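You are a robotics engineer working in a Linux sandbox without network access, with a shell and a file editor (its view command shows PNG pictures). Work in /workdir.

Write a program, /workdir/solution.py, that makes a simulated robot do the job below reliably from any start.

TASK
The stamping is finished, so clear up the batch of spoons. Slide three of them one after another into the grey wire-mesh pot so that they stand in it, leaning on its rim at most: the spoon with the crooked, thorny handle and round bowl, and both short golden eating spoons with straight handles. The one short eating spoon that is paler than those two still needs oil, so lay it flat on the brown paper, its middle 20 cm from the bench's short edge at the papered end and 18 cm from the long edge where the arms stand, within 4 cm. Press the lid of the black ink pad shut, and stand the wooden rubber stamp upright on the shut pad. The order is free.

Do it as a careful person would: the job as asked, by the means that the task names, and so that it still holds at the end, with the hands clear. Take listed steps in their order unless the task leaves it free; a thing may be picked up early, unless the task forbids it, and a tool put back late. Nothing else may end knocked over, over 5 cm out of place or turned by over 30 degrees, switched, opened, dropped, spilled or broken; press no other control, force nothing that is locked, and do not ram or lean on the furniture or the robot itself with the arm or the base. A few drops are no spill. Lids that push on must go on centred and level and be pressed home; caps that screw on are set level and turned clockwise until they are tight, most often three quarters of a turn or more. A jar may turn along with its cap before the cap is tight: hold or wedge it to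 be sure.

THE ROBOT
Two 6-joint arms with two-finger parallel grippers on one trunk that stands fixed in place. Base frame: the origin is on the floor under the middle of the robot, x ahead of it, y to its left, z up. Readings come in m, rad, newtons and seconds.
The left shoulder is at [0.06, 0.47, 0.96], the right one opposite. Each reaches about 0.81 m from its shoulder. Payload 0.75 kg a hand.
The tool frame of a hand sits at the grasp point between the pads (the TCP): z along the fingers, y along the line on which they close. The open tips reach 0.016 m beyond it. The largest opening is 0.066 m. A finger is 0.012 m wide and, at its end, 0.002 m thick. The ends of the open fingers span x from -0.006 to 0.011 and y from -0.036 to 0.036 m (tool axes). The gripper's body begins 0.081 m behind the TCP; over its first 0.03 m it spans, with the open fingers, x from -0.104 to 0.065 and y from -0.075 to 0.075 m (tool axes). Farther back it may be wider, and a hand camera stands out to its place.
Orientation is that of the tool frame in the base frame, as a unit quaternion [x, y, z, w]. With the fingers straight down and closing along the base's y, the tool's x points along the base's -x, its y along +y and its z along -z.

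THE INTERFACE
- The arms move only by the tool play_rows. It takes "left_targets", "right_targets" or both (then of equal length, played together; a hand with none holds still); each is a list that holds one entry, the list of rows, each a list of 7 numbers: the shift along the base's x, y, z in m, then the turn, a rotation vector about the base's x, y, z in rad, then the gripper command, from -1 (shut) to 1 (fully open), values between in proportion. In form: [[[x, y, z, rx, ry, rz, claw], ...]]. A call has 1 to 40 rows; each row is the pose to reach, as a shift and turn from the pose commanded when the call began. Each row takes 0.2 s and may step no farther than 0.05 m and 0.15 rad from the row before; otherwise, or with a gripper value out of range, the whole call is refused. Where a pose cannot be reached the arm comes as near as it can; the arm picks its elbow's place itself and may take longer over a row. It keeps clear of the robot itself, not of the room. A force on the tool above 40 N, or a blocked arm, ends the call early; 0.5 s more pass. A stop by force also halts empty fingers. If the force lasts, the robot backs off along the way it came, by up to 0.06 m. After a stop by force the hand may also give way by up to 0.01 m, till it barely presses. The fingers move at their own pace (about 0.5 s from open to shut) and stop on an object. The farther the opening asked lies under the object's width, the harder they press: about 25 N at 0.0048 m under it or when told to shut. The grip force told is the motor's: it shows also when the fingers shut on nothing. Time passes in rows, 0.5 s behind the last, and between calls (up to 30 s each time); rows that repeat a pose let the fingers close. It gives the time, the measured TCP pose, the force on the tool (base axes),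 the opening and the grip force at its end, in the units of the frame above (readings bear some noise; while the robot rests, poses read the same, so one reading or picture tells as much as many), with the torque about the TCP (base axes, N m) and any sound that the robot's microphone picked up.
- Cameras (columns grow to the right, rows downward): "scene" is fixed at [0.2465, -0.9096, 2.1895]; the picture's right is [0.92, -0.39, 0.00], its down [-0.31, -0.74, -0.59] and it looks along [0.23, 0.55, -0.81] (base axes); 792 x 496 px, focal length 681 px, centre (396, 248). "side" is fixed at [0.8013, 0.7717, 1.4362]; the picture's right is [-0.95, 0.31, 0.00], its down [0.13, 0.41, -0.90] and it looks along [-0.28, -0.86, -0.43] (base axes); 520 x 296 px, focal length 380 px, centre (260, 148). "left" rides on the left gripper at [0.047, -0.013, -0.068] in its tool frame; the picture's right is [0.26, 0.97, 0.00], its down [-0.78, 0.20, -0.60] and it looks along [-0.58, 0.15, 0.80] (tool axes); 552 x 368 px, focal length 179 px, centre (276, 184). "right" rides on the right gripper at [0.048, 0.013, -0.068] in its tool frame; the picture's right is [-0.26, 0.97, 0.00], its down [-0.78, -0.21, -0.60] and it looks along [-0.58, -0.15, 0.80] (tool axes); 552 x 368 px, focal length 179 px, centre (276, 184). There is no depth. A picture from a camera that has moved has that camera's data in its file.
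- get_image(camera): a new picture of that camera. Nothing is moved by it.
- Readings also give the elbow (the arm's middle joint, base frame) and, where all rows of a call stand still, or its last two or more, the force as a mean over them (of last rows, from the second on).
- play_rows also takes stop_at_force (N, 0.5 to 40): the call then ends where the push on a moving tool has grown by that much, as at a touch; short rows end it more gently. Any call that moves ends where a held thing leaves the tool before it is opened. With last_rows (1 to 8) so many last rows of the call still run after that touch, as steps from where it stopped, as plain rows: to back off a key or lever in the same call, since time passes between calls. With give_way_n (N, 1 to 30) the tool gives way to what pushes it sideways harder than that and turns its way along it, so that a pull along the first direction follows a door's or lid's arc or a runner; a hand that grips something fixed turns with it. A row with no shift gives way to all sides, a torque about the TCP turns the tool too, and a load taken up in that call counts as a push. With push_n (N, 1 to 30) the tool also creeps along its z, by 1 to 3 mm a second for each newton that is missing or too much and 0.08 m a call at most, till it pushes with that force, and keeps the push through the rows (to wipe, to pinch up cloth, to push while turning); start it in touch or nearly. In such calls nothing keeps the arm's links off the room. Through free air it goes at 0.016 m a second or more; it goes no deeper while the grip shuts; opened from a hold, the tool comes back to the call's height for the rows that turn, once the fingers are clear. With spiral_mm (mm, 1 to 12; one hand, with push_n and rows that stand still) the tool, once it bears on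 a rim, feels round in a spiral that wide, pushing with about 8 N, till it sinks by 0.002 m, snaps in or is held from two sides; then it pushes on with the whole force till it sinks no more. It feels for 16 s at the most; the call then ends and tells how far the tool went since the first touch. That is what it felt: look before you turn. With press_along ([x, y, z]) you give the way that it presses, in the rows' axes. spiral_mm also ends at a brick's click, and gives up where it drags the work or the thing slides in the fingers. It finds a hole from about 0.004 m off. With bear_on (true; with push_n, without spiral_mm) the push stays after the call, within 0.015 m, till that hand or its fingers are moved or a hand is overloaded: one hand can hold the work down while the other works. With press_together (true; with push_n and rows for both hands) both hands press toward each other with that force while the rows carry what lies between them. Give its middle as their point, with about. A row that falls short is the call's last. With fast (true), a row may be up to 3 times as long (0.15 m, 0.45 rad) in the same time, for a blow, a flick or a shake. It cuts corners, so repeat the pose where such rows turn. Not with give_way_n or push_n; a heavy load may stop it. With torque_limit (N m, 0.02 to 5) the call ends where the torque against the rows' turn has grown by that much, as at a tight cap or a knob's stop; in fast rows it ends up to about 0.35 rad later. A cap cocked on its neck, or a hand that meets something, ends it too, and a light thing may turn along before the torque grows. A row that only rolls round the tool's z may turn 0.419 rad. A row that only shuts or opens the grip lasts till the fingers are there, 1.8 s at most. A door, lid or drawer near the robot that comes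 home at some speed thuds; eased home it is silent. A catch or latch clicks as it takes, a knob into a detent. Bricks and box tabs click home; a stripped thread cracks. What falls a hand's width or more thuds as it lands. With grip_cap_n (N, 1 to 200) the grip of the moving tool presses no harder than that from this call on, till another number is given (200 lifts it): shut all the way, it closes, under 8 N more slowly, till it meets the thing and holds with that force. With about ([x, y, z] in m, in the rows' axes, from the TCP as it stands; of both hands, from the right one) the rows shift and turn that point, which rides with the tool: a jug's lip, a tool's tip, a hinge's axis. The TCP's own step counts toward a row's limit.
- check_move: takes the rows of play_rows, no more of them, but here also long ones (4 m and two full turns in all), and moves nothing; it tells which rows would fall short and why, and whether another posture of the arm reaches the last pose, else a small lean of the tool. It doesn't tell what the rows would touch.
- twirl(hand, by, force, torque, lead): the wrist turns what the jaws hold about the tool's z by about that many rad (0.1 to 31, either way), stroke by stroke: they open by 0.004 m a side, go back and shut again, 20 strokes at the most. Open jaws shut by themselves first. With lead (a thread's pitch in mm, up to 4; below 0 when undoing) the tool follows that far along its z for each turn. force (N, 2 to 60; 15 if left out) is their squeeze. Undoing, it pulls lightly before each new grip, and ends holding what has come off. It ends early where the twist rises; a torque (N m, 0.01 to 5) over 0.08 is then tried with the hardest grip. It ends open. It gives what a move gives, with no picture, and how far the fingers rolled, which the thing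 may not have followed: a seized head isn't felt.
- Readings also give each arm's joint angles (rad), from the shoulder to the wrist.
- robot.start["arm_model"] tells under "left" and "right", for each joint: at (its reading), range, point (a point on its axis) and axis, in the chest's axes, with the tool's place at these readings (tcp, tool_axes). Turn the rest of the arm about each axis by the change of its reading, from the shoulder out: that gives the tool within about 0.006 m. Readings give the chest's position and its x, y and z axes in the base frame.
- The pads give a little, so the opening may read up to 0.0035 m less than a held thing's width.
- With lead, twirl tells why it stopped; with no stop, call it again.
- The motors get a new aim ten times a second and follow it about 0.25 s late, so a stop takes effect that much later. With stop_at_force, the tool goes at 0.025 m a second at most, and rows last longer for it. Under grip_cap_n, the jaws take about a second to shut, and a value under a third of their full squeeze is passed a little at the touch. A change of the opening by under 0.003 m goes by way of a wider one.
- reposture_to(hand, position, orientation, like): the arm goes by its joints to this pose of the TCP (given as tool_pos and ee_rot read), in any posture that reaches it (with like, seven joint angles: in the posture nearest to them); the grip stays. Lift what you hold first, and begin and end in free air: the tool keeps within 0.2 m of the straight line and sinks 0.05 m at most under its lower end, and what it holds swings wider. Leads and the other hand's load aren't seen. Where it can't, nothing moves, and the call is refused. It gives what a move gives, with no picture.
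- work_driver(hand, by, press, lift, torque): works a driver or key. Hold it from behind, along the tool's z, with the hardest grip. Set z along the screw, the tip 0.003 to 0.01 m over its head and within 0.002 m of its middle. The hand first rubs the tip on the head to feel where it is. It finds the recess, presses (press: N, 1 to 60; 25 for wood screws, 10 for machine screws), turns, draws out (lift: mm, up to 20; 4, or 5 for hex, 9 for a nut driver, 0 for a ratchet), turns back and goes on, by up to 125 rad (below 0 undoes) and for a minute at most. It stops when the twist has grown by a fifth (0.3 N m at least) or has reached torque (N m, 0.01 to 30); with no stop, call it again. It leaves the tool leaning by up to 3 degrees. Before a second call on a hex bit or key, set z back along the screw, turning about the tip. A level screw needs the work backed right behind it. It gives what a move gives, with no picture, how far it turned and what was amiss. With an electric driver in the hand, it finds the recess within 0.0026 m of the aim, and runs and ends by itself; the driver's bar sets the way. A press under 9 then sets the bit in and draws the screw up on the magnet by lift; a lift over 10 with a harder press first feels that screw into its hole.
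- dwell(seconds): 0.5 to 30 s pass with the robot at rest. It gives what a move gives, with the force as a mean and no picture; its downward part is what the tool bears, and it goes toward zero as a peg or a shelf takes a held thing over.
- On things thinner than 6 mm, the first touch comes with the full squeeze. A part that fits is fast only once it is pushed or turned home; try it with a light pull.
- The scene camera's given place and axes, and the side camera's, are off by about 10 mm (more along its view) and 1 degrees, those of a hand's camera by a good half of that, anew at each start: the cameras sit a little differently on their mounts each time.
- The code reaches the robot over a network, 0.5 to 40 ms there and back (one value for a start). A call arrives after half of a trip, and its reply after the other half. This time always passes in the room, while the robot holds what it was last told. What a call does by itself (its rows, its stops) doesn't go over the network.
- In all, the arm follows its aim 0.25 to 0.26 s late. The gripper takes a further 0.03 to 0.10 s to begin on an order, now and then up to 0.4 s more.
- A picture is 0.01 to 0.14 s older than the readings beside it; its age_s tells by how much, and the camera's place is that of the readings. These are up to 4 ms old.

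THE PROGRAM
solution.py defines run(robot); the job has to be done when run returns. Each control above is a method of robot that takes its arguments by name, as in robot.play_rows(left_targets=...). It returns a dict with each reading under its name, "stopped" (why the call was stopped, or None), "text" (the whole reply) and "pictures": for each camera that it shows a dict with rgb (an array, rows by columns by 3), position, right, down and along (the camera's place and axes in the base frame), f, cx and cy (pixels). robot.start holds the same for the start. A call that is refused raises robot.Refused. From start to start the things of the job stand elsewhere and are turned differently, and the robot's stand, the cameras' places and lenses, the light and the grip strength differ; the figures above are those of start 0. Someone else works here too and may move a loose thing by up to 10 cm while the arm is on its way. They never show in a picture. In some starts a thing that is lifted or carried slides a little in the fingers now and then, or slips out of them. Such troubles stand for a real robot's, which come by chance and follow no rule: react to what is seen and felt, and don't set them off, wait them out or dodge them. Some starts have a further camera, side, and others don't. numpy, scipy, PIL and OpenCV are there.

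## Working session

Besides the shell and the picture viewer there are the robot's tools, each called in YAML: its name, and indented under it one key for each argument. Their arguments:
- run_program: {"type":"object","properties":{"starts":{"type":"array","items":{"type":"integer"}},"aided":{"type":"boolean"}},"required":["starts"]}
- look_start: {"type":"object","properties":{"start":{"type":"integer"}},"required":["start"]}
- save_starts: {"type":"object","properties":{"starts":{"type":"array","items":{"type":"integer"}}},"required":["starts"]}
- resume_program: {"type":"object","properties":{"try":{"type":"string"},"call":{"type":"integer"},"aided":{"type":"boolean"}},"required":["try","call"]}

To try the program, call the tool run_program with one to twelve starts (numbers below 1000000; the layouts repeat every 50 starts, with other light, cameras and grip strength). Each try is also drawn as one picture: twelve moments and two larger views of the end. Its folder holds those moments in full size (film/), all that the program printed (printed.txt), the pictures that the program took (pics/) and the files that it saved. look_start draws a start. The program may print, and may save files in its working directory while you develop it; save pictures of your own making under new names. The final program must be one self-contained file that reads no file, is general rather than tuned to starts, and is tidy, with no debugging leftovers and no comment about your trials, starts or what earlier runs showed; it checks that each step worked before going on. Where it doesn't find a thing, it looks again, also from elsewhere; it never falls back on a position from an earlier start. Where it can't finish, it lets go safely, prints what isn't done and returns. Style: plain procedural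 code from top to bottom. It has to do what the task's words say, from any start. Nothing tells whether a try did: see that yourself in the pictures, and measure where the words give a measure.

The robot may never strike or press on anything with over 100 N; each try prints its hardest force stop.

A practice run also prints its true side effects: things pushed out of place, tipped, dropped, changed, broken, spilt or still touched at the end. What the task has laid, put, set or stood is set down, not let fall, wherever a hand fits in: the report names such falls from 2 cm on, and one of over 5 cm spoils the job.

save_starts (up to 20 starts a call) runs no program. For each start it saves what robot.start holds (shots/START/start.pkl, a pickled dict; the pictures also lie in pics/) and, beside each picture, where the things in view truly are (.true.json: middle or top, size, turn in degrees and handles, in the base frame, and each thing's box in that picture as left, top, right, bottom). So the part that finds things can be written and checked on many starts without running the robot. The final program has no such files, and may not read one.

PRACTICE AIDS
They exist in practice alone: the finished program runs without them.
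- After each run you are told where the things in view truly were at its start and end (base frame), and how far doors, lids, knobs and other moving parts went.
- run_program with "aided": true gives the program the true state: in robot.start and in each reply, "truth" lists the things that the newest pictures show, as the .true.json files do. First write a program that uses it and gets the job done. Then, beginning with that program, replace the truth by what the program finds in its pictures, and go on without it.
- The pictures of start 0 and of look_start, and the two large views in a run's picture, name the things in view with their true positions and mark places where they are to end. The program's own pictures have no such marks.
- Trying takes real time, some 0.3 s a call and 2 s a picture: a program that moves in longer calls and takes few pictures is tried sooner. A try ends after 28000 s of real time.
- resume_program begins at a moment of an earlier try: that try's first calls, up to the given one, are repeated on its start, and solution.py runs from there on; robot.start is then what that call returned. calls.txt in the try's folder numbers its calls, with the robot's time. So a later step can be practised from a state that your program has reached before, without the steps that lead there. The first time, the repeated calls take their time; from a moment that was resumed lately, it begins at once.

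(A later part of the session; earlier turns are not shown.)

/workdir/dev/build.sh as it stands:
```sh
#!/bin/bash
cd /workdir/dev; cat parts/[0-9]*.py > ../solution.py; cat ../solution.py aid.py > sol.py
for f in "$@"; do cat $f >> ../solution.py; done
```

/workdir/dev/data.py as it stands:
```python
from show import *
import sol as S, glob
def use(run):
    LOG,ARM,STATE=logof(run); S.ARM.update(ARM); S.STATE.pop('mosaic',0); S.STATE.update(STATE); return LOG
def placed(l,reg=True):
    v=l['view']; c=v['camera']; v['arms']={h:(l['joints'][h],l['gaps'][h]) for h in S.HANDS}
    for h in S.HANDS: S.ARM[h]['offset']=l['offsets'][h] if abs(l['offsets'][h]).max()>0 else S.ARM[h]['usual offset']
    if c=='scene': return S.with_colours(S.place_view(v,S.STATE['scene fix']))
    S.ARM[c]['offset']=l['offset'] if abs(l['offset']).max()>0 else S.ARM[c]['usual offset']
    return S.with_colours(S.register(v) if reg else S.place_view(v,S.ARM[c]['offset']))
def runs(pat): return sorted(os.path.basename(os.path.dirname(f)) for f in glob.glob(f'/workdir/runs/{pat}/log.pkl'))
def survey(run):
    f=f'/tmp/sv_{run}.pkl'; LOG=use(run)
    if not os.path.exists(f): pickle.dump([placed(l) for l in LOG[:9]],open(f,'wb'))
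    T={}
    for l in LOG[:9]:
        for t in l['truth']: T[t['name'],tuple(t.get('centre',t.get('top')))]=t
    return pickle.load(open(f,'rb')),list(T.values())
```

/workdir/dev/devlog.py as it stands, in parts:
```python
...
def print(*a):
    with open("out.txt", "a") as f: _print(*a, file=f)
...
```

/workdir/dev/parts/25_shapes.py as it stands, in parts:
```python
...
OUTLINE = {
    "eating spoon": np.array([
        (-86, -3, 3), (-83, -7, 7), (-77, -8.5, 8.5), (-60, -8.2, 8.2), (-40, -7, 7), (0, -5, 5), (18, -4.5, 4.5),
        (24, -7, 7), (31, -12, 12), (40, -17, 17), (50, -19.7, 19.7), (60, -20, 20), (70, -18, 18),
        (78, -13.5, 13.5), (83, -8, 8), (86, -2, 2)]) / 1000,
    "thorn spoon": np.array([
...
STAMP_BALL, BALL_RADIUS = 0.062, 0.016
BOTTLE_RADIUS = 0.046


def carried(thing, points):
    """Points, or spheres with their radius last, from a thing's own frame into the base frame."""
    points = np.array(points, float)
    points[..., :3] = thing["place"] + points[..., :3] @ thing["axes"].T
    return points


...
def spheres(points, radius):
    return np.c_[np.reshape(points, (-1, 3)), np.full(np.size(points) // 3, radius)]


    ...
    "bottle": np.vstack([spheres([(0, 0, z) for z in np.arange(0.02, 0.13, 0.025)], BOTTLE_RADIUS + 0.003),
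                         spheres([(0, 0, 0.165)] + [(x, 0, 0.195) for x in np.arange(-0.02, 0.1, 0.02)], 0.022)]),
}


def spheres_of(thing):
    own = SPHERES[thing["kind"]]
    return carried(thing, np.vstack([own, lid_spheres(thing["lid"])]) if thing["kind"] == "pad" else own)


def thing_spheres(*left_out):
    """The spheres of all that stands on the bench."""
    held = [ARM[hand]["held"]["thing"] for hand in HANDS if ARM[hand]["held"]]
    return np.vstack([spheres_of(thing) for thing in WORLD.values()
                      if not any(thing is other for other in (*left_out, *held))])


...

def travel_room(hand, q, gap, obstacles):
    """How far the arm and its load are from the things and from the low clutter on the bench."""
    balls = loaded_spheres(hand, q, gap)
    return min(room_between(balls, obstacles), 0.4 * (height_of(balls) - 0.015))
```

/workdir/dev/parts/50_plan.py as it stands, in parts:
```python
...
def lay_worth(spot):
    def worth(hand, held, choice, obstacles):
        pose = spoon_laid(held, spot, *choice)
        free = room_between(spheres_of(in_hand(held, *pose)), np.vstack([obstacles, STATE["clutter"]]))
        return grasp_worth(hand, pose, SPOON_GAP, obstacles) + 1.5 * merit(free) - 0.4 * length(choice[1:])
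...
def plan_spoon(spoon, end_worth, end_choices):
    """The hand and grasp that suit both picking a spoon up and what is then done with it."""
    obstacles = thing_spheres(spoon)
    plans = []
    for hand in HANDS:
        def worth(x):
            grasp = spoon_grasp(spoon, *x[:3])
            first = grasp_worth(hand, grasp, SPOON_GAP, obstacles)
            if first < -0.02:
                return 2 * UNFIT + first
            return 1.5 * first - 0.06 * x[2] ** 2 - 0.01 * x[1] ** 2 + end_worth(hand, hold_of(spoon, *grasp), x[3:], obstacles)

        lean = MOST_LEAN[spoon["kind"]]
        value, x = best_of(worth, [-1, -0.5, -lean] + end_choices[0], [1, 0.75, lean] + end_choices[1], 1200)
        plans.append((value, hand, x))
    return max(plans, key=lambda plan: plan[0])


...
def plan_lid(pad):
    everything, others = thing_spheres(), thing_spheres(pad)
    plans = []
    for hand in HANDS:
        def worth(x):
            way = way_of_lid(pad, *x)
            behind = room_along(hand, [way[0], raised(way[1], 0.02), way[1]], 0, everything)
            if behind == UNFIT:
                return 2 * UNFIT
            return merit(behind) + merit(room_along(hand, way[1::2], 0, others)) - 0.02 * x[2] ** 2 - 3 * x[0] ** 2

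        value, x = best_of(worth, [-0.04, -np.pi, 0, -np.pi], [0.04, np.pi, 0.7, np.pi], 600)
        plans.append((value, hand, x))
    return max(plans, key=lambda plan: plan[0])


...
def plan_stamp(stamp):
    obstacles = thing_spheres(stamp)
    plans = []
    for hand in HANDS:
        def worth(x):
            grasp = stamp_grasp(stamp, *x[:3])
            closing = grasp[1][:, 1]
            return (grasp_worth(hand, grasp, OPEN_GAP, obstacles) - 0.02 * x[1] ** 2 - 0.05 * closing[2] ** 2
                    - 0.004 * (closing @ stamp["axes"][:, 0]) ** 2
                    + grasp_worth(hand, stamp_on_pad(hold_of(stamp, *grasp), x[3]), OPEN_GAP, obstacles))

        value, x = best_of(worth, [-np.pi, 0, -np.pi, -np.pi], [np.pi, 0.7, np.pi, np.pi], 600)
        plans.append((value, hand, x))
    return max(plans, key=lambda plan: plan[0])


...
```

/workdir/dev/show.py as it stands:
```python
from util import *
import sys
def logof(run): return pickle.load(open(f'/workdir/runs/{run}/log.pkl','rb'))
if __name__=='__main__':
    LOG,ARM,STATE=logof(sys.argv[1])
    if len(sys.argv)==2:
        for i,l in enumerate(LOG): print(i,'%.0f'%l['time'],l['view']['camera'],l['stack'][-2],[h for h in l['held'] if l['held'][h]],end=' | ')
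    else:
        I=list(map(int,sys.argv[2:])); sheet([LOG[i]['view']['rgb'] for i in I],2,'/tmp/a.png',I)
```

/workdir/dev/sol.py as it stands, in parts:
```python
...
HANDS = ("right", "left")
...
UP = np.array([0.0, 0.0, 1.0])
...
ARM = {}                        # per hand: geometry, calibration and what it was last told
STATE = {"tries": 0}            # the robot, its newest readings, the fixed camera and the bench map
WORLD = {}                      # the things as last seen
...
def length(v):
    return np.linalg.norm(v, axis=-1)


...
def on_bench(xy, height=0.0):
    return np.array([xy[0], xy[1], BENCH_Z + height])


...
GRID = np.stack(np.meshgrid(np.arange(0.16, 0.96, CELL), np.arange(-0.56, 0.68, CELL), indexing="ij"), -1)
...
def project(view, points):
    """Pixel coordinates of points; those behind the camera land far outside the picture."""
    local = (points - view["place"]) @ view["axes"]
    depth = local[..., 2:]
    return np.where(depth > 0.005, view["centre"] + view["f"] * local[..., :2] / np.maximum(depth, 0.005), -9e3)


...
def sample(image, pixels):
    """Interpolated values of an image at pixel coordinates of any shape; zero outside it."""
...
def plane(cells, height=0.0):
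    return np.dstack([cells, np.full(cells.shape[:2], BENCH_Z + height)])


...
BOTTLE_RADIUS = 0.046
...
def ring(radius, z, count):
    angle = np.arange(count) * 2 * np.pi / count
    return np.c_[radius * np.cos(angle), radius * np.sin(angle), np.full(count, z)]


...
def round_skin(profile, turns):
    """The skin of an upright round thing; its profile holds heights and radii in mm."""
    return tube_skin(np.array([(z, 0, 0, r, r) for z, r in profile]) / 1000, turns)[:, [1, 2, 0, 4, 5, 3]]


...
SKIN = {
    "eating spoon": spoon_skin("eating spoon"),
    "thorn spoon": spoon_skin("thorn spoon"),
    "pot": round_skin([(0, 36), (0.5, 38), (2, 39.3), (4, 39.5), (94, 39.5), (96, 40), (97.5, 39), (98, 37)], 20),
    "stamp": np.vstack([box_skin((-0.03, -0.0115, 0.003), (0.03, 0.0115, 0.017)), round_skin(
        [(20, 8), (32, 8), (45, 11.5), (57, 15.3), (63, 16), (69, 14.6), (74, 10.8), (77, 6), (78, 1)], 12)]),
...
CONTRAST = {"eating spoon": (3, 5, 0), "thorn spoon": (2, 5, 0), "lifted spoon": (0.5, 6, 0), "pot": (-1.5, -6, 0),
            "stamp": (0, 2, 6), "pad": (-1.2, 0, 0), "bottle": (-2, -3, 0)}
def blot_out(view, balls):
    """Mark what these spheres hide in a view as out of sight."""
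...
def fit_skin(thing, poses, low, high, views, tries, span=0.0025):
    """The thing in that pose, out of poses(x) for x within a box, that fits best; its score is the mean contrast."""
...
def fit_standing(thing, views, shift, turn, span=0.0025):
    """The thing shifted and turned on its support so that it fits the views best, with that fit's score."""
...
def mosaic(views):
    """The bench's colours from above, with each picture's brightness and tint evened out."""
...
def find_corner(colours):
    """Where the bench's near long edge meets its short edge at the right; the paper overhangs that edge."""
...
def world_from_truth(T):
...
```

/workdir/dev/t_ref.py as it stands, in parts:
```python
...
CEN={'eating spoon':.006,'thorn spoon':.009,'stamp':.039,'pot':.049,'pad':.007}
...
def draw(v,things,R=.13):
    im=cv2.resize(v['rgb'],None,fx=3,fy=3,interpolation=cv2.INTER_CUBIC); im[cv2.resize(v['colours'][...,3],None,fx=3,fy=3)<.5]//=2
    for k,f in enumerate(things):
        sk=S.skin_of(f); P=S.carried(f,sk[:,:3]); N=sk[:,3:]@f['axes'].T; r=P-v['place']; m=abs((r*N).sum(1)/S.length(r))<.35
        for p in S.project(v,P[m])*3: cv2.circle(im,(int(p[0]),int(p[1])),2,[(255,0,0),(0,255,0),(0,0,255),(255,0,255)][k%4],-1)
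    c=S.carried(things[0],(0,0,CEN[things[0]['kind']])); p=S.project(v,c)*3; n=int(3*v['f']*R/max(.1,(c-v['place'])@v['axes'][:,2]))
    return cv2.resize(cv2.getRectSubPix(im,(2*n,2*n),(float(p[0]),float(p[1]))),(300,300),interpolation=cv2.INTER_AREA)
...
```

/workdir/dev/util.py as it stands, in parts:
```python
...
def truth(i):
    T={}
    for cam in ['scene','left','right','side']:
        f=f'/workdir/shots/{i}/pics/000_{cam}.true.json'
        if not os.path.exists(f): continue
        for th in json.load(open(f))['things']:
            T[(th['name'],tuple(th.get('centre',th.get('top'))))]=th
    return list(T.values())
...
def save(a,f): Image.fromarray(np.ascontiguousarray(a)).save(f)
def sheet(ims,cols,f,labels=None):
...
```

View /tmp/b.png

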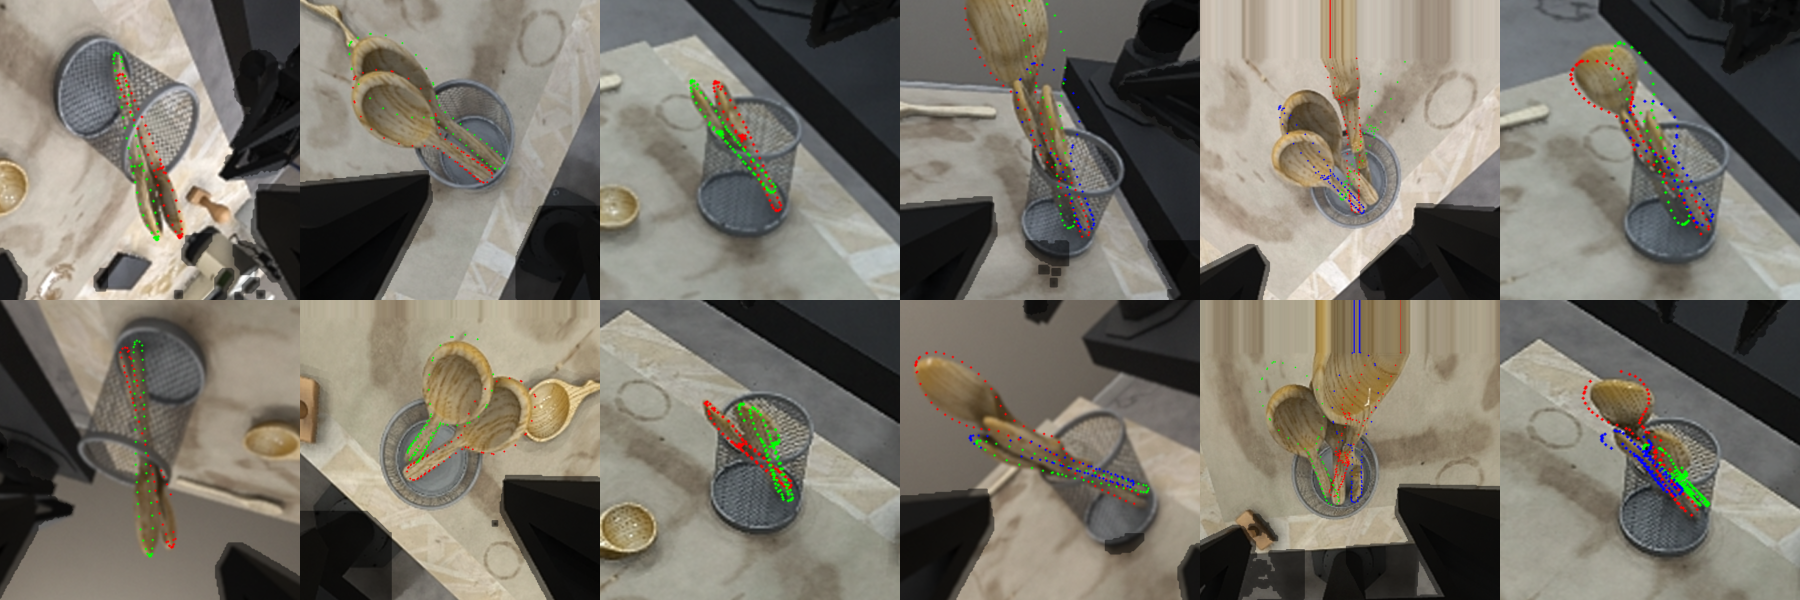

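```bash
cd /workdir/dev; cat > /tmp/e.py <<'EOF'
from util import *
R={}
for s in range(50):
    T=truth(s); pap=np.array([t for t in T if t['name'].startswith('paper')][0]['top'][:2]); corner=pap+(-.26,-.04)-(.18,.2)
    for t in T:
        if 'centre' in t: R.setdefault(t['name'],[]).append(np.r_[t['centre'][:2]-corner,t['centre'][2],t.get('yaw') or 0])
    R.setdefault('corner',[]).append(np.r_[corner,0,0])
for k,v in R.items(): v=np.array(v); print(k,len(v),v.min(0),v.max(0))
EOF
python3 - < /tmp/e.py; python3 - <<'EOF'
import sys; sys.path.insert(0,'/workdir/dev')
from data import *
V,T=survey('013_start5'); M=S.mosaic(V)
rgb=np.exp(M@np.linalg.inv(S.COLOURS))*170
save(cv2.resize(np.clip(rgb,0,255).astype(np.uint8)[::-1,::-1],None,fx=2,fy=2,interpolation=cv2.INTER_CUBIC),'/tmp/a.png'); print(S.find_corner(M))
EOF
```

```text
round thorn spoon 50 [  0.194   0.095   0.889 -85.   ] [  0.344   0.256   0.889 162.   ]
finished eating spoon 100 [   0.118    0.1      0.886 -179.   ] [  0.254   0.458   0.886 180.   ]
sanded eating spoon 50 [   0.14     0.022    0.886 -175.   ] [  0.254   0.043   0.886 176.   ]
ink pad lid 50 [0.031 0.451 0.923 0.   ] [0.24  0.653 0.925 0.   ]
rubber stamp 50 [   0.017    0.381    0.919 -165.   ] [  0.186   0.653   0.919 174.   ]
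ink pad 50 [   0.043    0.476    0.887 -178.   ] [  0.283   0.669   0.889 177.   ]
brush pot 50 [   0.07     0.225    0.929 -178.   ] [  0.191   0.392   0.929 174.   ]
oil pump 50 [0.184 0.76  1.074 0.   ] [0.185 0.76  1.074 0.   ]
corner 50 [ 0.29 -0.41  0.    0.  ] [ 0.34 -0.21  0.    0.  ]
oil jar 28 [ 0.397  0.435  0.912 52.   ] [ 0.397  0.435  0.912 52.   ]
oil jar lid 9 [ 0.385  0.695  0.885 90.   ] [ 0.385  0.695  0.885 90.   ]
warming plate cord 3 [0.11  0.972 0.894 0.   ] [0.111 0.972 0.894 0.   ]
wax tin lid 3 [ 0.4    0.79   0.884 90.   ] [ 0.4    0.79   0.884 90.   ]
[ 0.292 -0.354]
```

View /tmp/a.png

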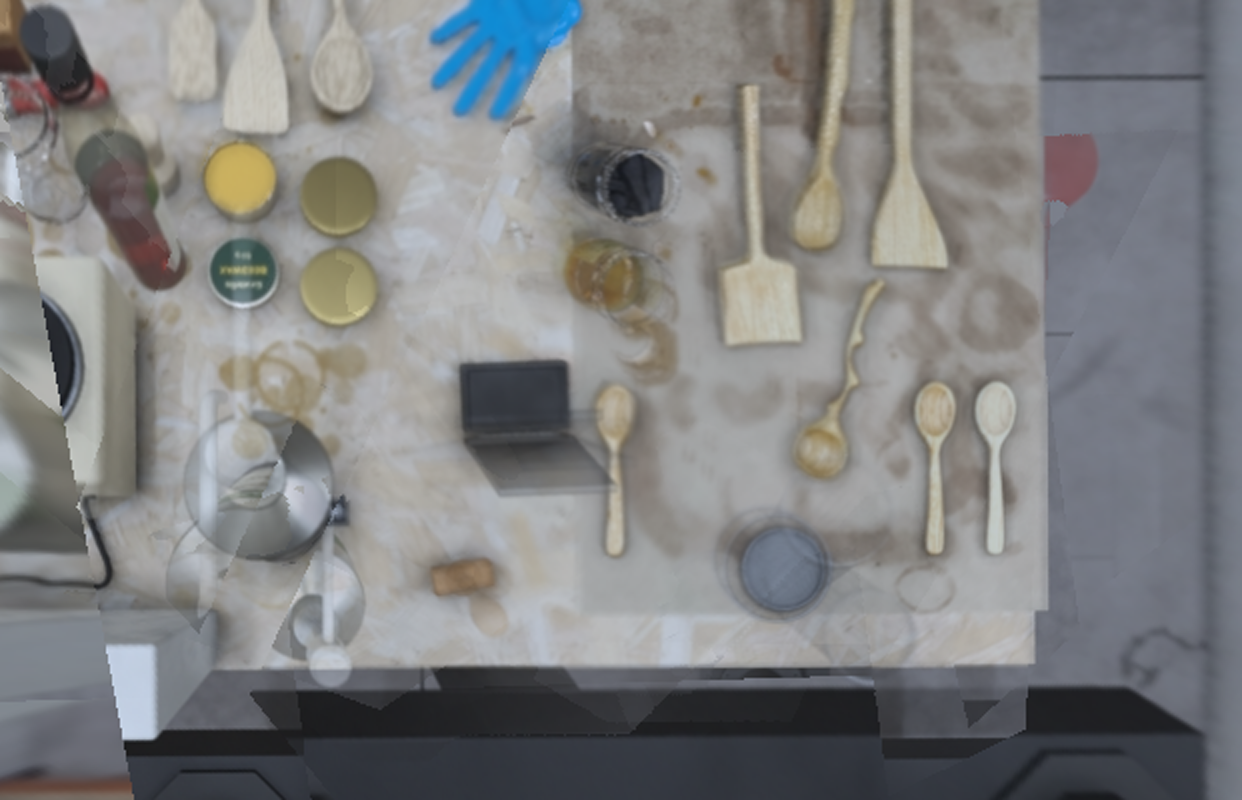

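```bash
cd /workdir/dev; cat > /tmp/e.py <<'EOF'
f='parts/25_shapes.py'; s=open(f).read()
s=s.replace('''                         spheres([(0, 0, 0.165)] + [(x, 0, 0.195) for x in np.arange(-0.02, 0.1, 0.02)], 0.022)]),
}
''','''                         spheres([(0, 0, 0.165)] + [(x, 0, 0.195) for x in np.arange(-0.02, 0.1, 0.02)], 0.022)]),
    "clutter": spheres([(x, WORK_AREA[1] + 0.13, 0.1) for x in np.arange(0.05, 0.6, 0.08)], 0.12),
}
''')
s=s.replace('''BOTTLE_RADIUS = 0.046
''','''BOTTLE_RADIUS = 0.046
WORK_AREA = np.array([0.45, 0.85])      # from the bench's corner; what stands farther along is given a wide berth
''')
s=s.replace('''def thing_spheres(*left_out):
    """The spheres of all that stands on the bench."""
    held = [ARM[hand]["held"]["thing"] for hand in HANDS if ARM[hand]["held"]]
    return np.vstack([spheres_of(thing) for thing in WORLD.values()
                      if not any(thing is other for other in (*left_out, *held))])
''','''def held_names():
    return [ARM[hand]["held"]["thing"]["name"] for hand in HANDS if ARM[hand]["held"]]


def thing_spheres(*left_out):
    """The spheres of all that stands on the bench, but for the things of these names."""
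    return np.vstack([spheres_of(thing) for name, thing in WORLD.items() if name not in (*left_out, *held_names())])


def in_pot(thing):
    return thing["kind"] in OUTLINE and thing["axes"][2, 0] > 0.6
''')
open(f,'w').write(s)
f='parts/50_plan.py'; s=open(f).read()
s=s.replace('thing_spheres(spoon)','thing_spheres(spoon["name"])').replace('thing_spheres(pad)','thing_spheres("pad")').replace('thing_spheres(stamp)','thing_spheres("stamp")')
s=s.replace('np.vstack([obstacles, STATE["clutter"]])','obstacles')
open(f,'w').write(s)
EOF
python3 - < /tmp/e.py; ./build.sh
cat > /tmp/e.py <<'EOF'
from data import *
import time
for run in runs('01[23]*'):
    V,T=survey(run); W=S.world_from_truth(T); t0=time.time()
    M=S.mosaic(V); c=S.find_corner(M)
    b={'kind':'bottle','place':S.on_bench(c),'axes':np.eye(3)}
    f=S.fit_skin(b,lambda x:(b['place']+np.c_[x,np.zeros(len(x))],np.tile(np.eye(3),(len(x),1,1))),[0.04,0.45],[0.45,0.9],V,3000,0.004)
    g=S.fit_standing(f,V,.012,0)
    out=[]
    for k,w in W.items():
        if w['kind']=='eating spoon':
            w=S.fit_standing(w,V,.012,.1); P=S.carried(w,[(x,y,.008) for x,y in [(x,0) for x in np.arange(-.075,.0,.005)]+[(x,y) for x in np.arange(.04,.075,.006) for y in (-.01,0,.01)]])
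            col=S.sample(M,(P[:,[1,0]]-S.GRID[0,0,::-1])/S.CELL+.5)
            out.append('%s %.2f %s'%(k[:4],w['score'],np.median(col,0).round(2)))
    print(run,'%.2f %.2f'%(f['score'],g['score']),((g['place']-W['bottle']['place'])[:2]*1000).round(),'%.0fs'%(time.time()-t0),*sorted(out))
EOF
export OMP_NUM_THREADS=1 OPENBLAS_NUM_THREADS=1; python3 - < /tmp/e.py
```

```text
012_start2 0.22 0.18 [ -5. -64.] 7s gold 0.64 [0.   0.13 0.04] gold 0.74 [0.05 0.12 0.04] pale 0.67 [ 0.12  0.03 -0.  ]
012_start3 0.17 0.15 [-26. -28.] 7s gold 0.60 [-0.02  0.12  0.04] gold 0.71 [0.05 0.12 0.04] pale 0.65 [0.16 0.03 0.  ]
012_start6 0.18 0.18 [-29.  -2.] 6s gold 0.66 [0.04 0.12 0.04] gold 0.73 [0.03 0.12 0.04] pale 0.63 [ 0.12  0.02 -0.  ]
012_start9 0.24 0.19 [  26. -196.] 6s gold 0.45 [-0.03  0.12  0.03] gold 0.57 [0.03 0.1  0.03] pale 0.54 [ 0.11  0.02 -0.01]
013_start1 0.27 0.21 [ -41. -146.] 7s gold 0.68 [-0.01  0.13  0.05] gold 0.83 [0.01 0.14 0.05] pale 0.77 [0.08 0.04 0.01]
013_start10 0.21 0.18 [  74. -108.] 7s gold 0.61 [-0.01  0.13  0.04] gold 0.81 [-0.01  0.13  0.05] pale 0.76 [0.07 0.04 0.  ]
013_start11 0.21 0.16 [  20. -218.] 6s gold 0.64 [-0.05  0.12  0.05] gold 0.81 [-0.    0.13  0.05] pale 0.76 [0.07 0.04 0.01]
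013_start4 0.21 0.17 [  31. -226.] 7s gold 0.70 [-0.01  0.13  0.05] gold 0.81 [-0.    0.13  0.05] pale 0.77 [0.08 0.04 0.01]
013_start5 0.22 0.18 [  72. -213.] 7s gold 0.69 [-0.04  0.13  0.05] gold 0.83 [0.02 0.12 0.05] pale 0.74 [ 0.11  0.03 -0.02]
013_start7 0.24 0.19 [ -88. -233.] 7s gold 0.35 [0.   0.07 0.03] gold 0.73 [0.01 0.14 0.05] gold 0.80 [0.04 0.14 0.05] pale 0.75 [0.15 0.04 0.01]
```

```bash
cd /workdir/dev; cat > /tmp/e.py <<'EOF'
from data import *
from t_ref import draw, CEN
CEN['bottle']=.1
LOG=use('013_start7')
for l in LOG[:10]: print(l['time'],l['view']['camera'],[(t['centre'],t['yaw']) for t in l['truth'] if t['name']=='finished eating spoon'])
ims=[]
for run in ['013_start7','013_start10','013_start1']:
    V,T=survey(run); W=S.world_from_truth(T); b=W['bottle']
    for v in V:
        p=S.project(v,b['place']+(0,0,.08))
        if 0<p[0]<v['rgb'].shape[1] and 0<p[1]<v['rgb'].shape[0]: ims.append(draw(v,[b],.15))
    print(len(ims))
sheet(ims[:24],6,'/tmp/a.png')
EOF
python3 - < /tmp/e.py
```

```text
10.4 right [([0.554, 0.072, 0.886], 6.0), ([0.54, -0.21, 0.886], 0.0)]
14.3 right [([0.554, 0.072, 0.886], 6.0), ([0.54, -0.21, 0.886], 0.0)]
19.2 right [([0.554, 0.072, 0.886], 6.0), ([0.54, -0.21, 0.886], 0.0)]
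20.8 right [([0.554, 0.072, 0.886], 6.0), ([0.54, -0.21, 0.886], 0.0)]
27.1 left [([0.554, 0.072, 0.886], 6.0), ([0.54, -0.21, 0.886], 0.0)]
29.5 left [([0.554, 0.072, 0.886], 6.0), ([0.54, -0.21, 0.886], 0.0)]
34.1 left [([0.554, 0.072, 0.886], 6.0), ([0.54, -0.21, 0.886], 0.0)]
35.7 left [([0.554, 0.072, 0.886], 6.0), ([0.54, -0.21, 0.886], 0.0)]
38.4 scene [([0.554, 0.072, 0.886], 6.0), ([0.54, -0.21, 0.886], 0.0)]
72.6 left [([0.554, 0.072, 0.886], 6.0), ([0.54, -0.21, 0.886], 0.0)]
8
16
24
```

View /tmp/a.png

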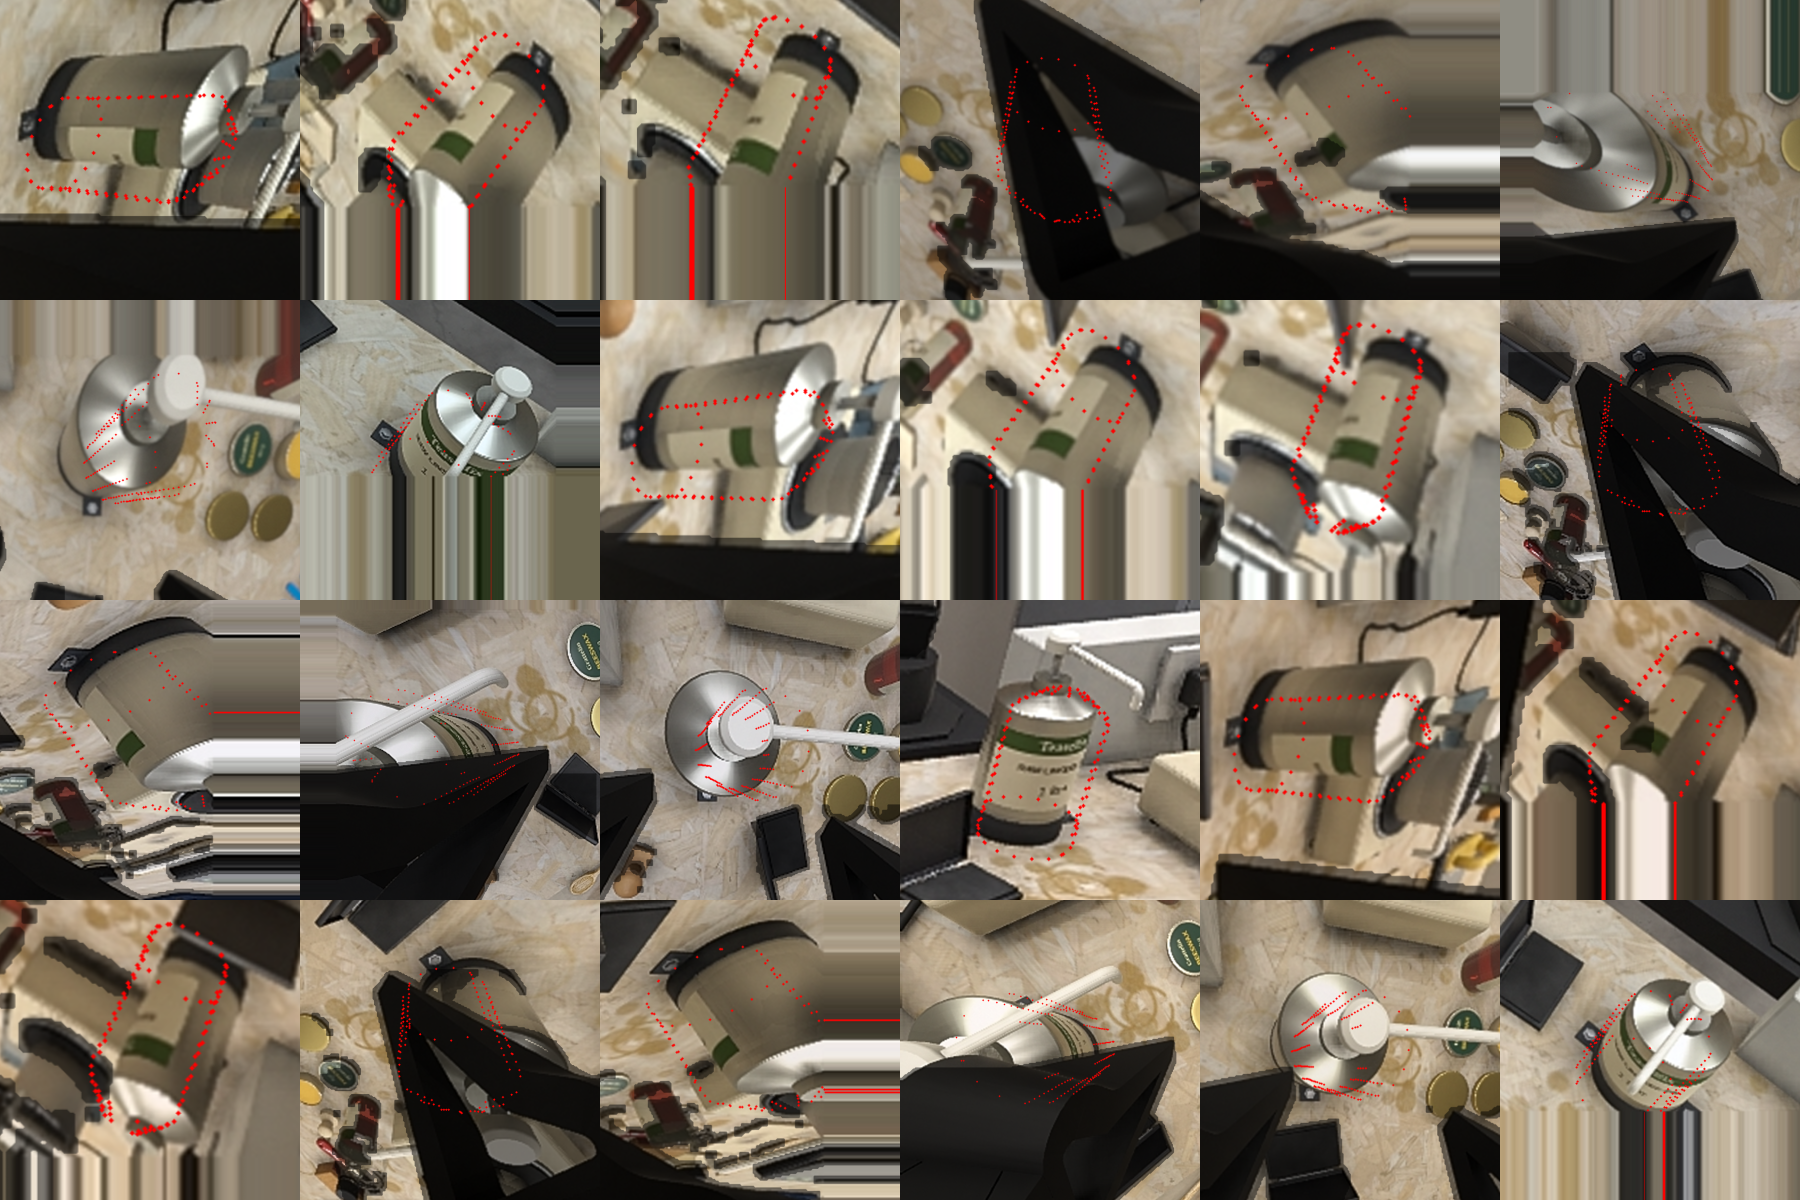

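```bash
cd /workdir/dev; cat > /tmp/e.py <<'EOF'
from data import *
import time
SK={'full':S.SKIN['bottle'],'foot':S.round_skin([(0, 44), (1, 46.5), (3, 47.5), (22, 47.5),(24,47)], 24),
'mix':S.round_skin([(0, 44), (1, 46.5), (3, 47.5), (10,47.5),(22, 47.5),(24,47),(135,46)], 24)}
for run in runs('01[23]*'):
    V,T=survey(run); W=S.world_from_truth(T); t0=time.time()
    M=S.mosaic(V); c=S.find_corner(M)
    U=[S.blot_out(v,np.vstack([S.spheres_of(W[k])+(0,0,0,.006) for k in('pad','pot')])) for v in V]
    b={'kind':'bottle','place':S.on_bench(c),'axes':np.eye(3)}; out=[]
    for k,sk in SK.items():
      for mix in ((-1.5,0,0),(-2,-3,0)):
        S.SKIN['bottle']=sk; S.CONTRAST['bottle']=mix
        f=S.fit_skin(b,lambda x:(b['place']+np.c_[x,np.zeros(len(x))],np.tile(np.eye(3),(len(x),1,1))),[0.07,0.5],[0.33,0.85],U,1500,0.005)
        g=S.fit_standing(f,U,.012,0)
        out.append('%.2f%s'%(g['score'],((g['place']-W['bottle']['place'])[:2]*1000).round().astype(int)))
    print(run,*out)
EOF
export OMP_NUM_THREADS=1 OPENBLAS_NUM_THREADS=1; python3 - < /tmp/e.py
```

```text
012_start2 0.10[ 20 -63] 0.12[ 24 -59] 0.25[  6 -72] 0.31[  5 -71] 0.17[ -3 -61] 0.21[ -3 -61]
012_start3 0.12[-26 -28] 0.15[-26 -28] 0.51[-26  -6] 0.56[-26  -6] 0.26[-26  -6] 0.16[-25 -29]
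012_start6 0.14[-29  -1] 0.18[-29  -2] 0.19[-27  -3] 0.22[-27  -3] 0.16[-28  -1] 0.19[-28  -2]
012_start9 0.26[-16  -8] 0.26[-16  -8] 0.60[-16  -9] 0.64[-16  -9] 0.36[-16  -8] 0.36[-16  -8]
013_start1 0.11[-29 -36] 0.12[-26 -18] 0.28[-25   1] 0.26[-23 -17] 0.14[-27   1] 0.14[-26 -16]
013_start10 0.11[-36 -25] 0.14[-33  -7] 0.21[-33 -19] 0.25[-33 -19] 0.13[-33 -24] 0.15[-33 -24]
013_start11 0.11[-30 -32] 0.14[-29 -30] 0.28[-26  -1] 0.27[-25 -23] 0.13[-26 -22] 0.16[-26 -22]
013_start4 0.07[ 48 -32] 0.15[-34  -1] 0.37[-32   1] 0.40[-32   1] 0.19[-34  -4] 0.21[-33  -3]
013_start5 0.10[-31 -21] 0.19[-29   1] 0.28[-29   0] 0.31[-28  -5] 0.15[-29   1] 0.14[-27 -18]
013_start7 0.07[-47 -82] 0.10[-38 -24] 0.28[-36  -2] 0.32[-36  -3] 0.10[-40 -33] 0.12[-38 -20]
```

```bash
cd /workdir/dev; cat > /tmp/e.py <<'EOF'
from data import *
from sol import *
import builtins; print=builtins.print
def find_bottle(views,corner):
    places = plane(GRID[::2, ::2]).reshape(-1, 3)
    places = places[(abs(places[:, :2] - corner - WORK_AREA / 2) < WORK_AREA / 2).all(1)]
    outward = ring(1, 0, 24)
    votes = 0
    for view in views:
        rays = view["place"] - places
        facing = np.maximum(rays @ outward.T / length(rays)[:, None] - 0.25, 0)
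        bench, foot, body = (sample(view["colours"], project(view, places[:, None] + (BOTTLE_RADIUS + out) * outward + up * UP))
                             for out, up in ((0.009, 0), (0.001, 0.012), (0, 0.033)))
        clear = bench[..., 3] * foot[..., 3] * body[..., 3] > 0.99
        votes = votes + (facing * clear * np.tanh(2 * (np.minimum(bench, body) - foot)[..., 0])).sum(1)
    p=places[votes.argmax()]
    return p,votes.max(),votes[length(places-p)>.03].max()
for run in runs('01[23]*'):
    V,T=survey(run); W=S.world_from_truth(T)
    M=S.mosaic(V); c=S.find_corner(M)
    U=[S.blot_out(v,np.vstack([S.spheres_of(W[k])+(0,0,0,.006) for k in('pad','pot')])) for v in V]
    print(run,[('%s %.1f %.1f'%(((p-W['bottle']['place'])*1000).round(),a,b)) for p,a,b in (find_bottle(V,c),find_bottle(U,c))])
EOF
export OMP_NUM_THREADS=1 OPENBLAS_NUM_THREADS=1; time python3 - < /tmp/e.py
```

```text
012_start2 ['[-18.   0.   0.] 9.2 5.6', '[206. -72.   0.] 5.6 4.3']
012_start3 ['[-30.  -4.   0.] 9.3 5.1', '[-26.   0.   0.] 8.3 5.1']
012_start6 ['[-28.   2.   0.] 9.5 4.2', '[-28.   6.   0.] 9.4 4.1']
012_start9 ['[-18.  -2.   0.] 10.0 8.8', '[210. -78.   0.] 9.3 7.4']
013_start1 ['[-23.   8.   0.] 18.3 6.6', '[-23.   8.   0.] 15.2 6.6']
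013_start10 ['[-30.   0.   0.] 21.7 6.9', '[-30.   0.   0.] 21.0 6.9']
013_start11 ['[-20.   4.   0.] 17.4 7.8', '[-20.   4.   0.] 17.4 7.8']
013_start4 ['[-31.   4.   0.] 21.0 7.3', '[-31.   0.   0.] 20.7 6.9']
013_start5 ['[-26.   8.   0.] 17.7 7.6', '[-26.   8.   0.] 17.7 7.6']
013_start7 ['[-33.   6.   0.] 14.9 4.0', '[-33.   6.   0.] 14.9 3.4']
real	1m9.143s
user	1m6.720s
sys	0m6.456s
```

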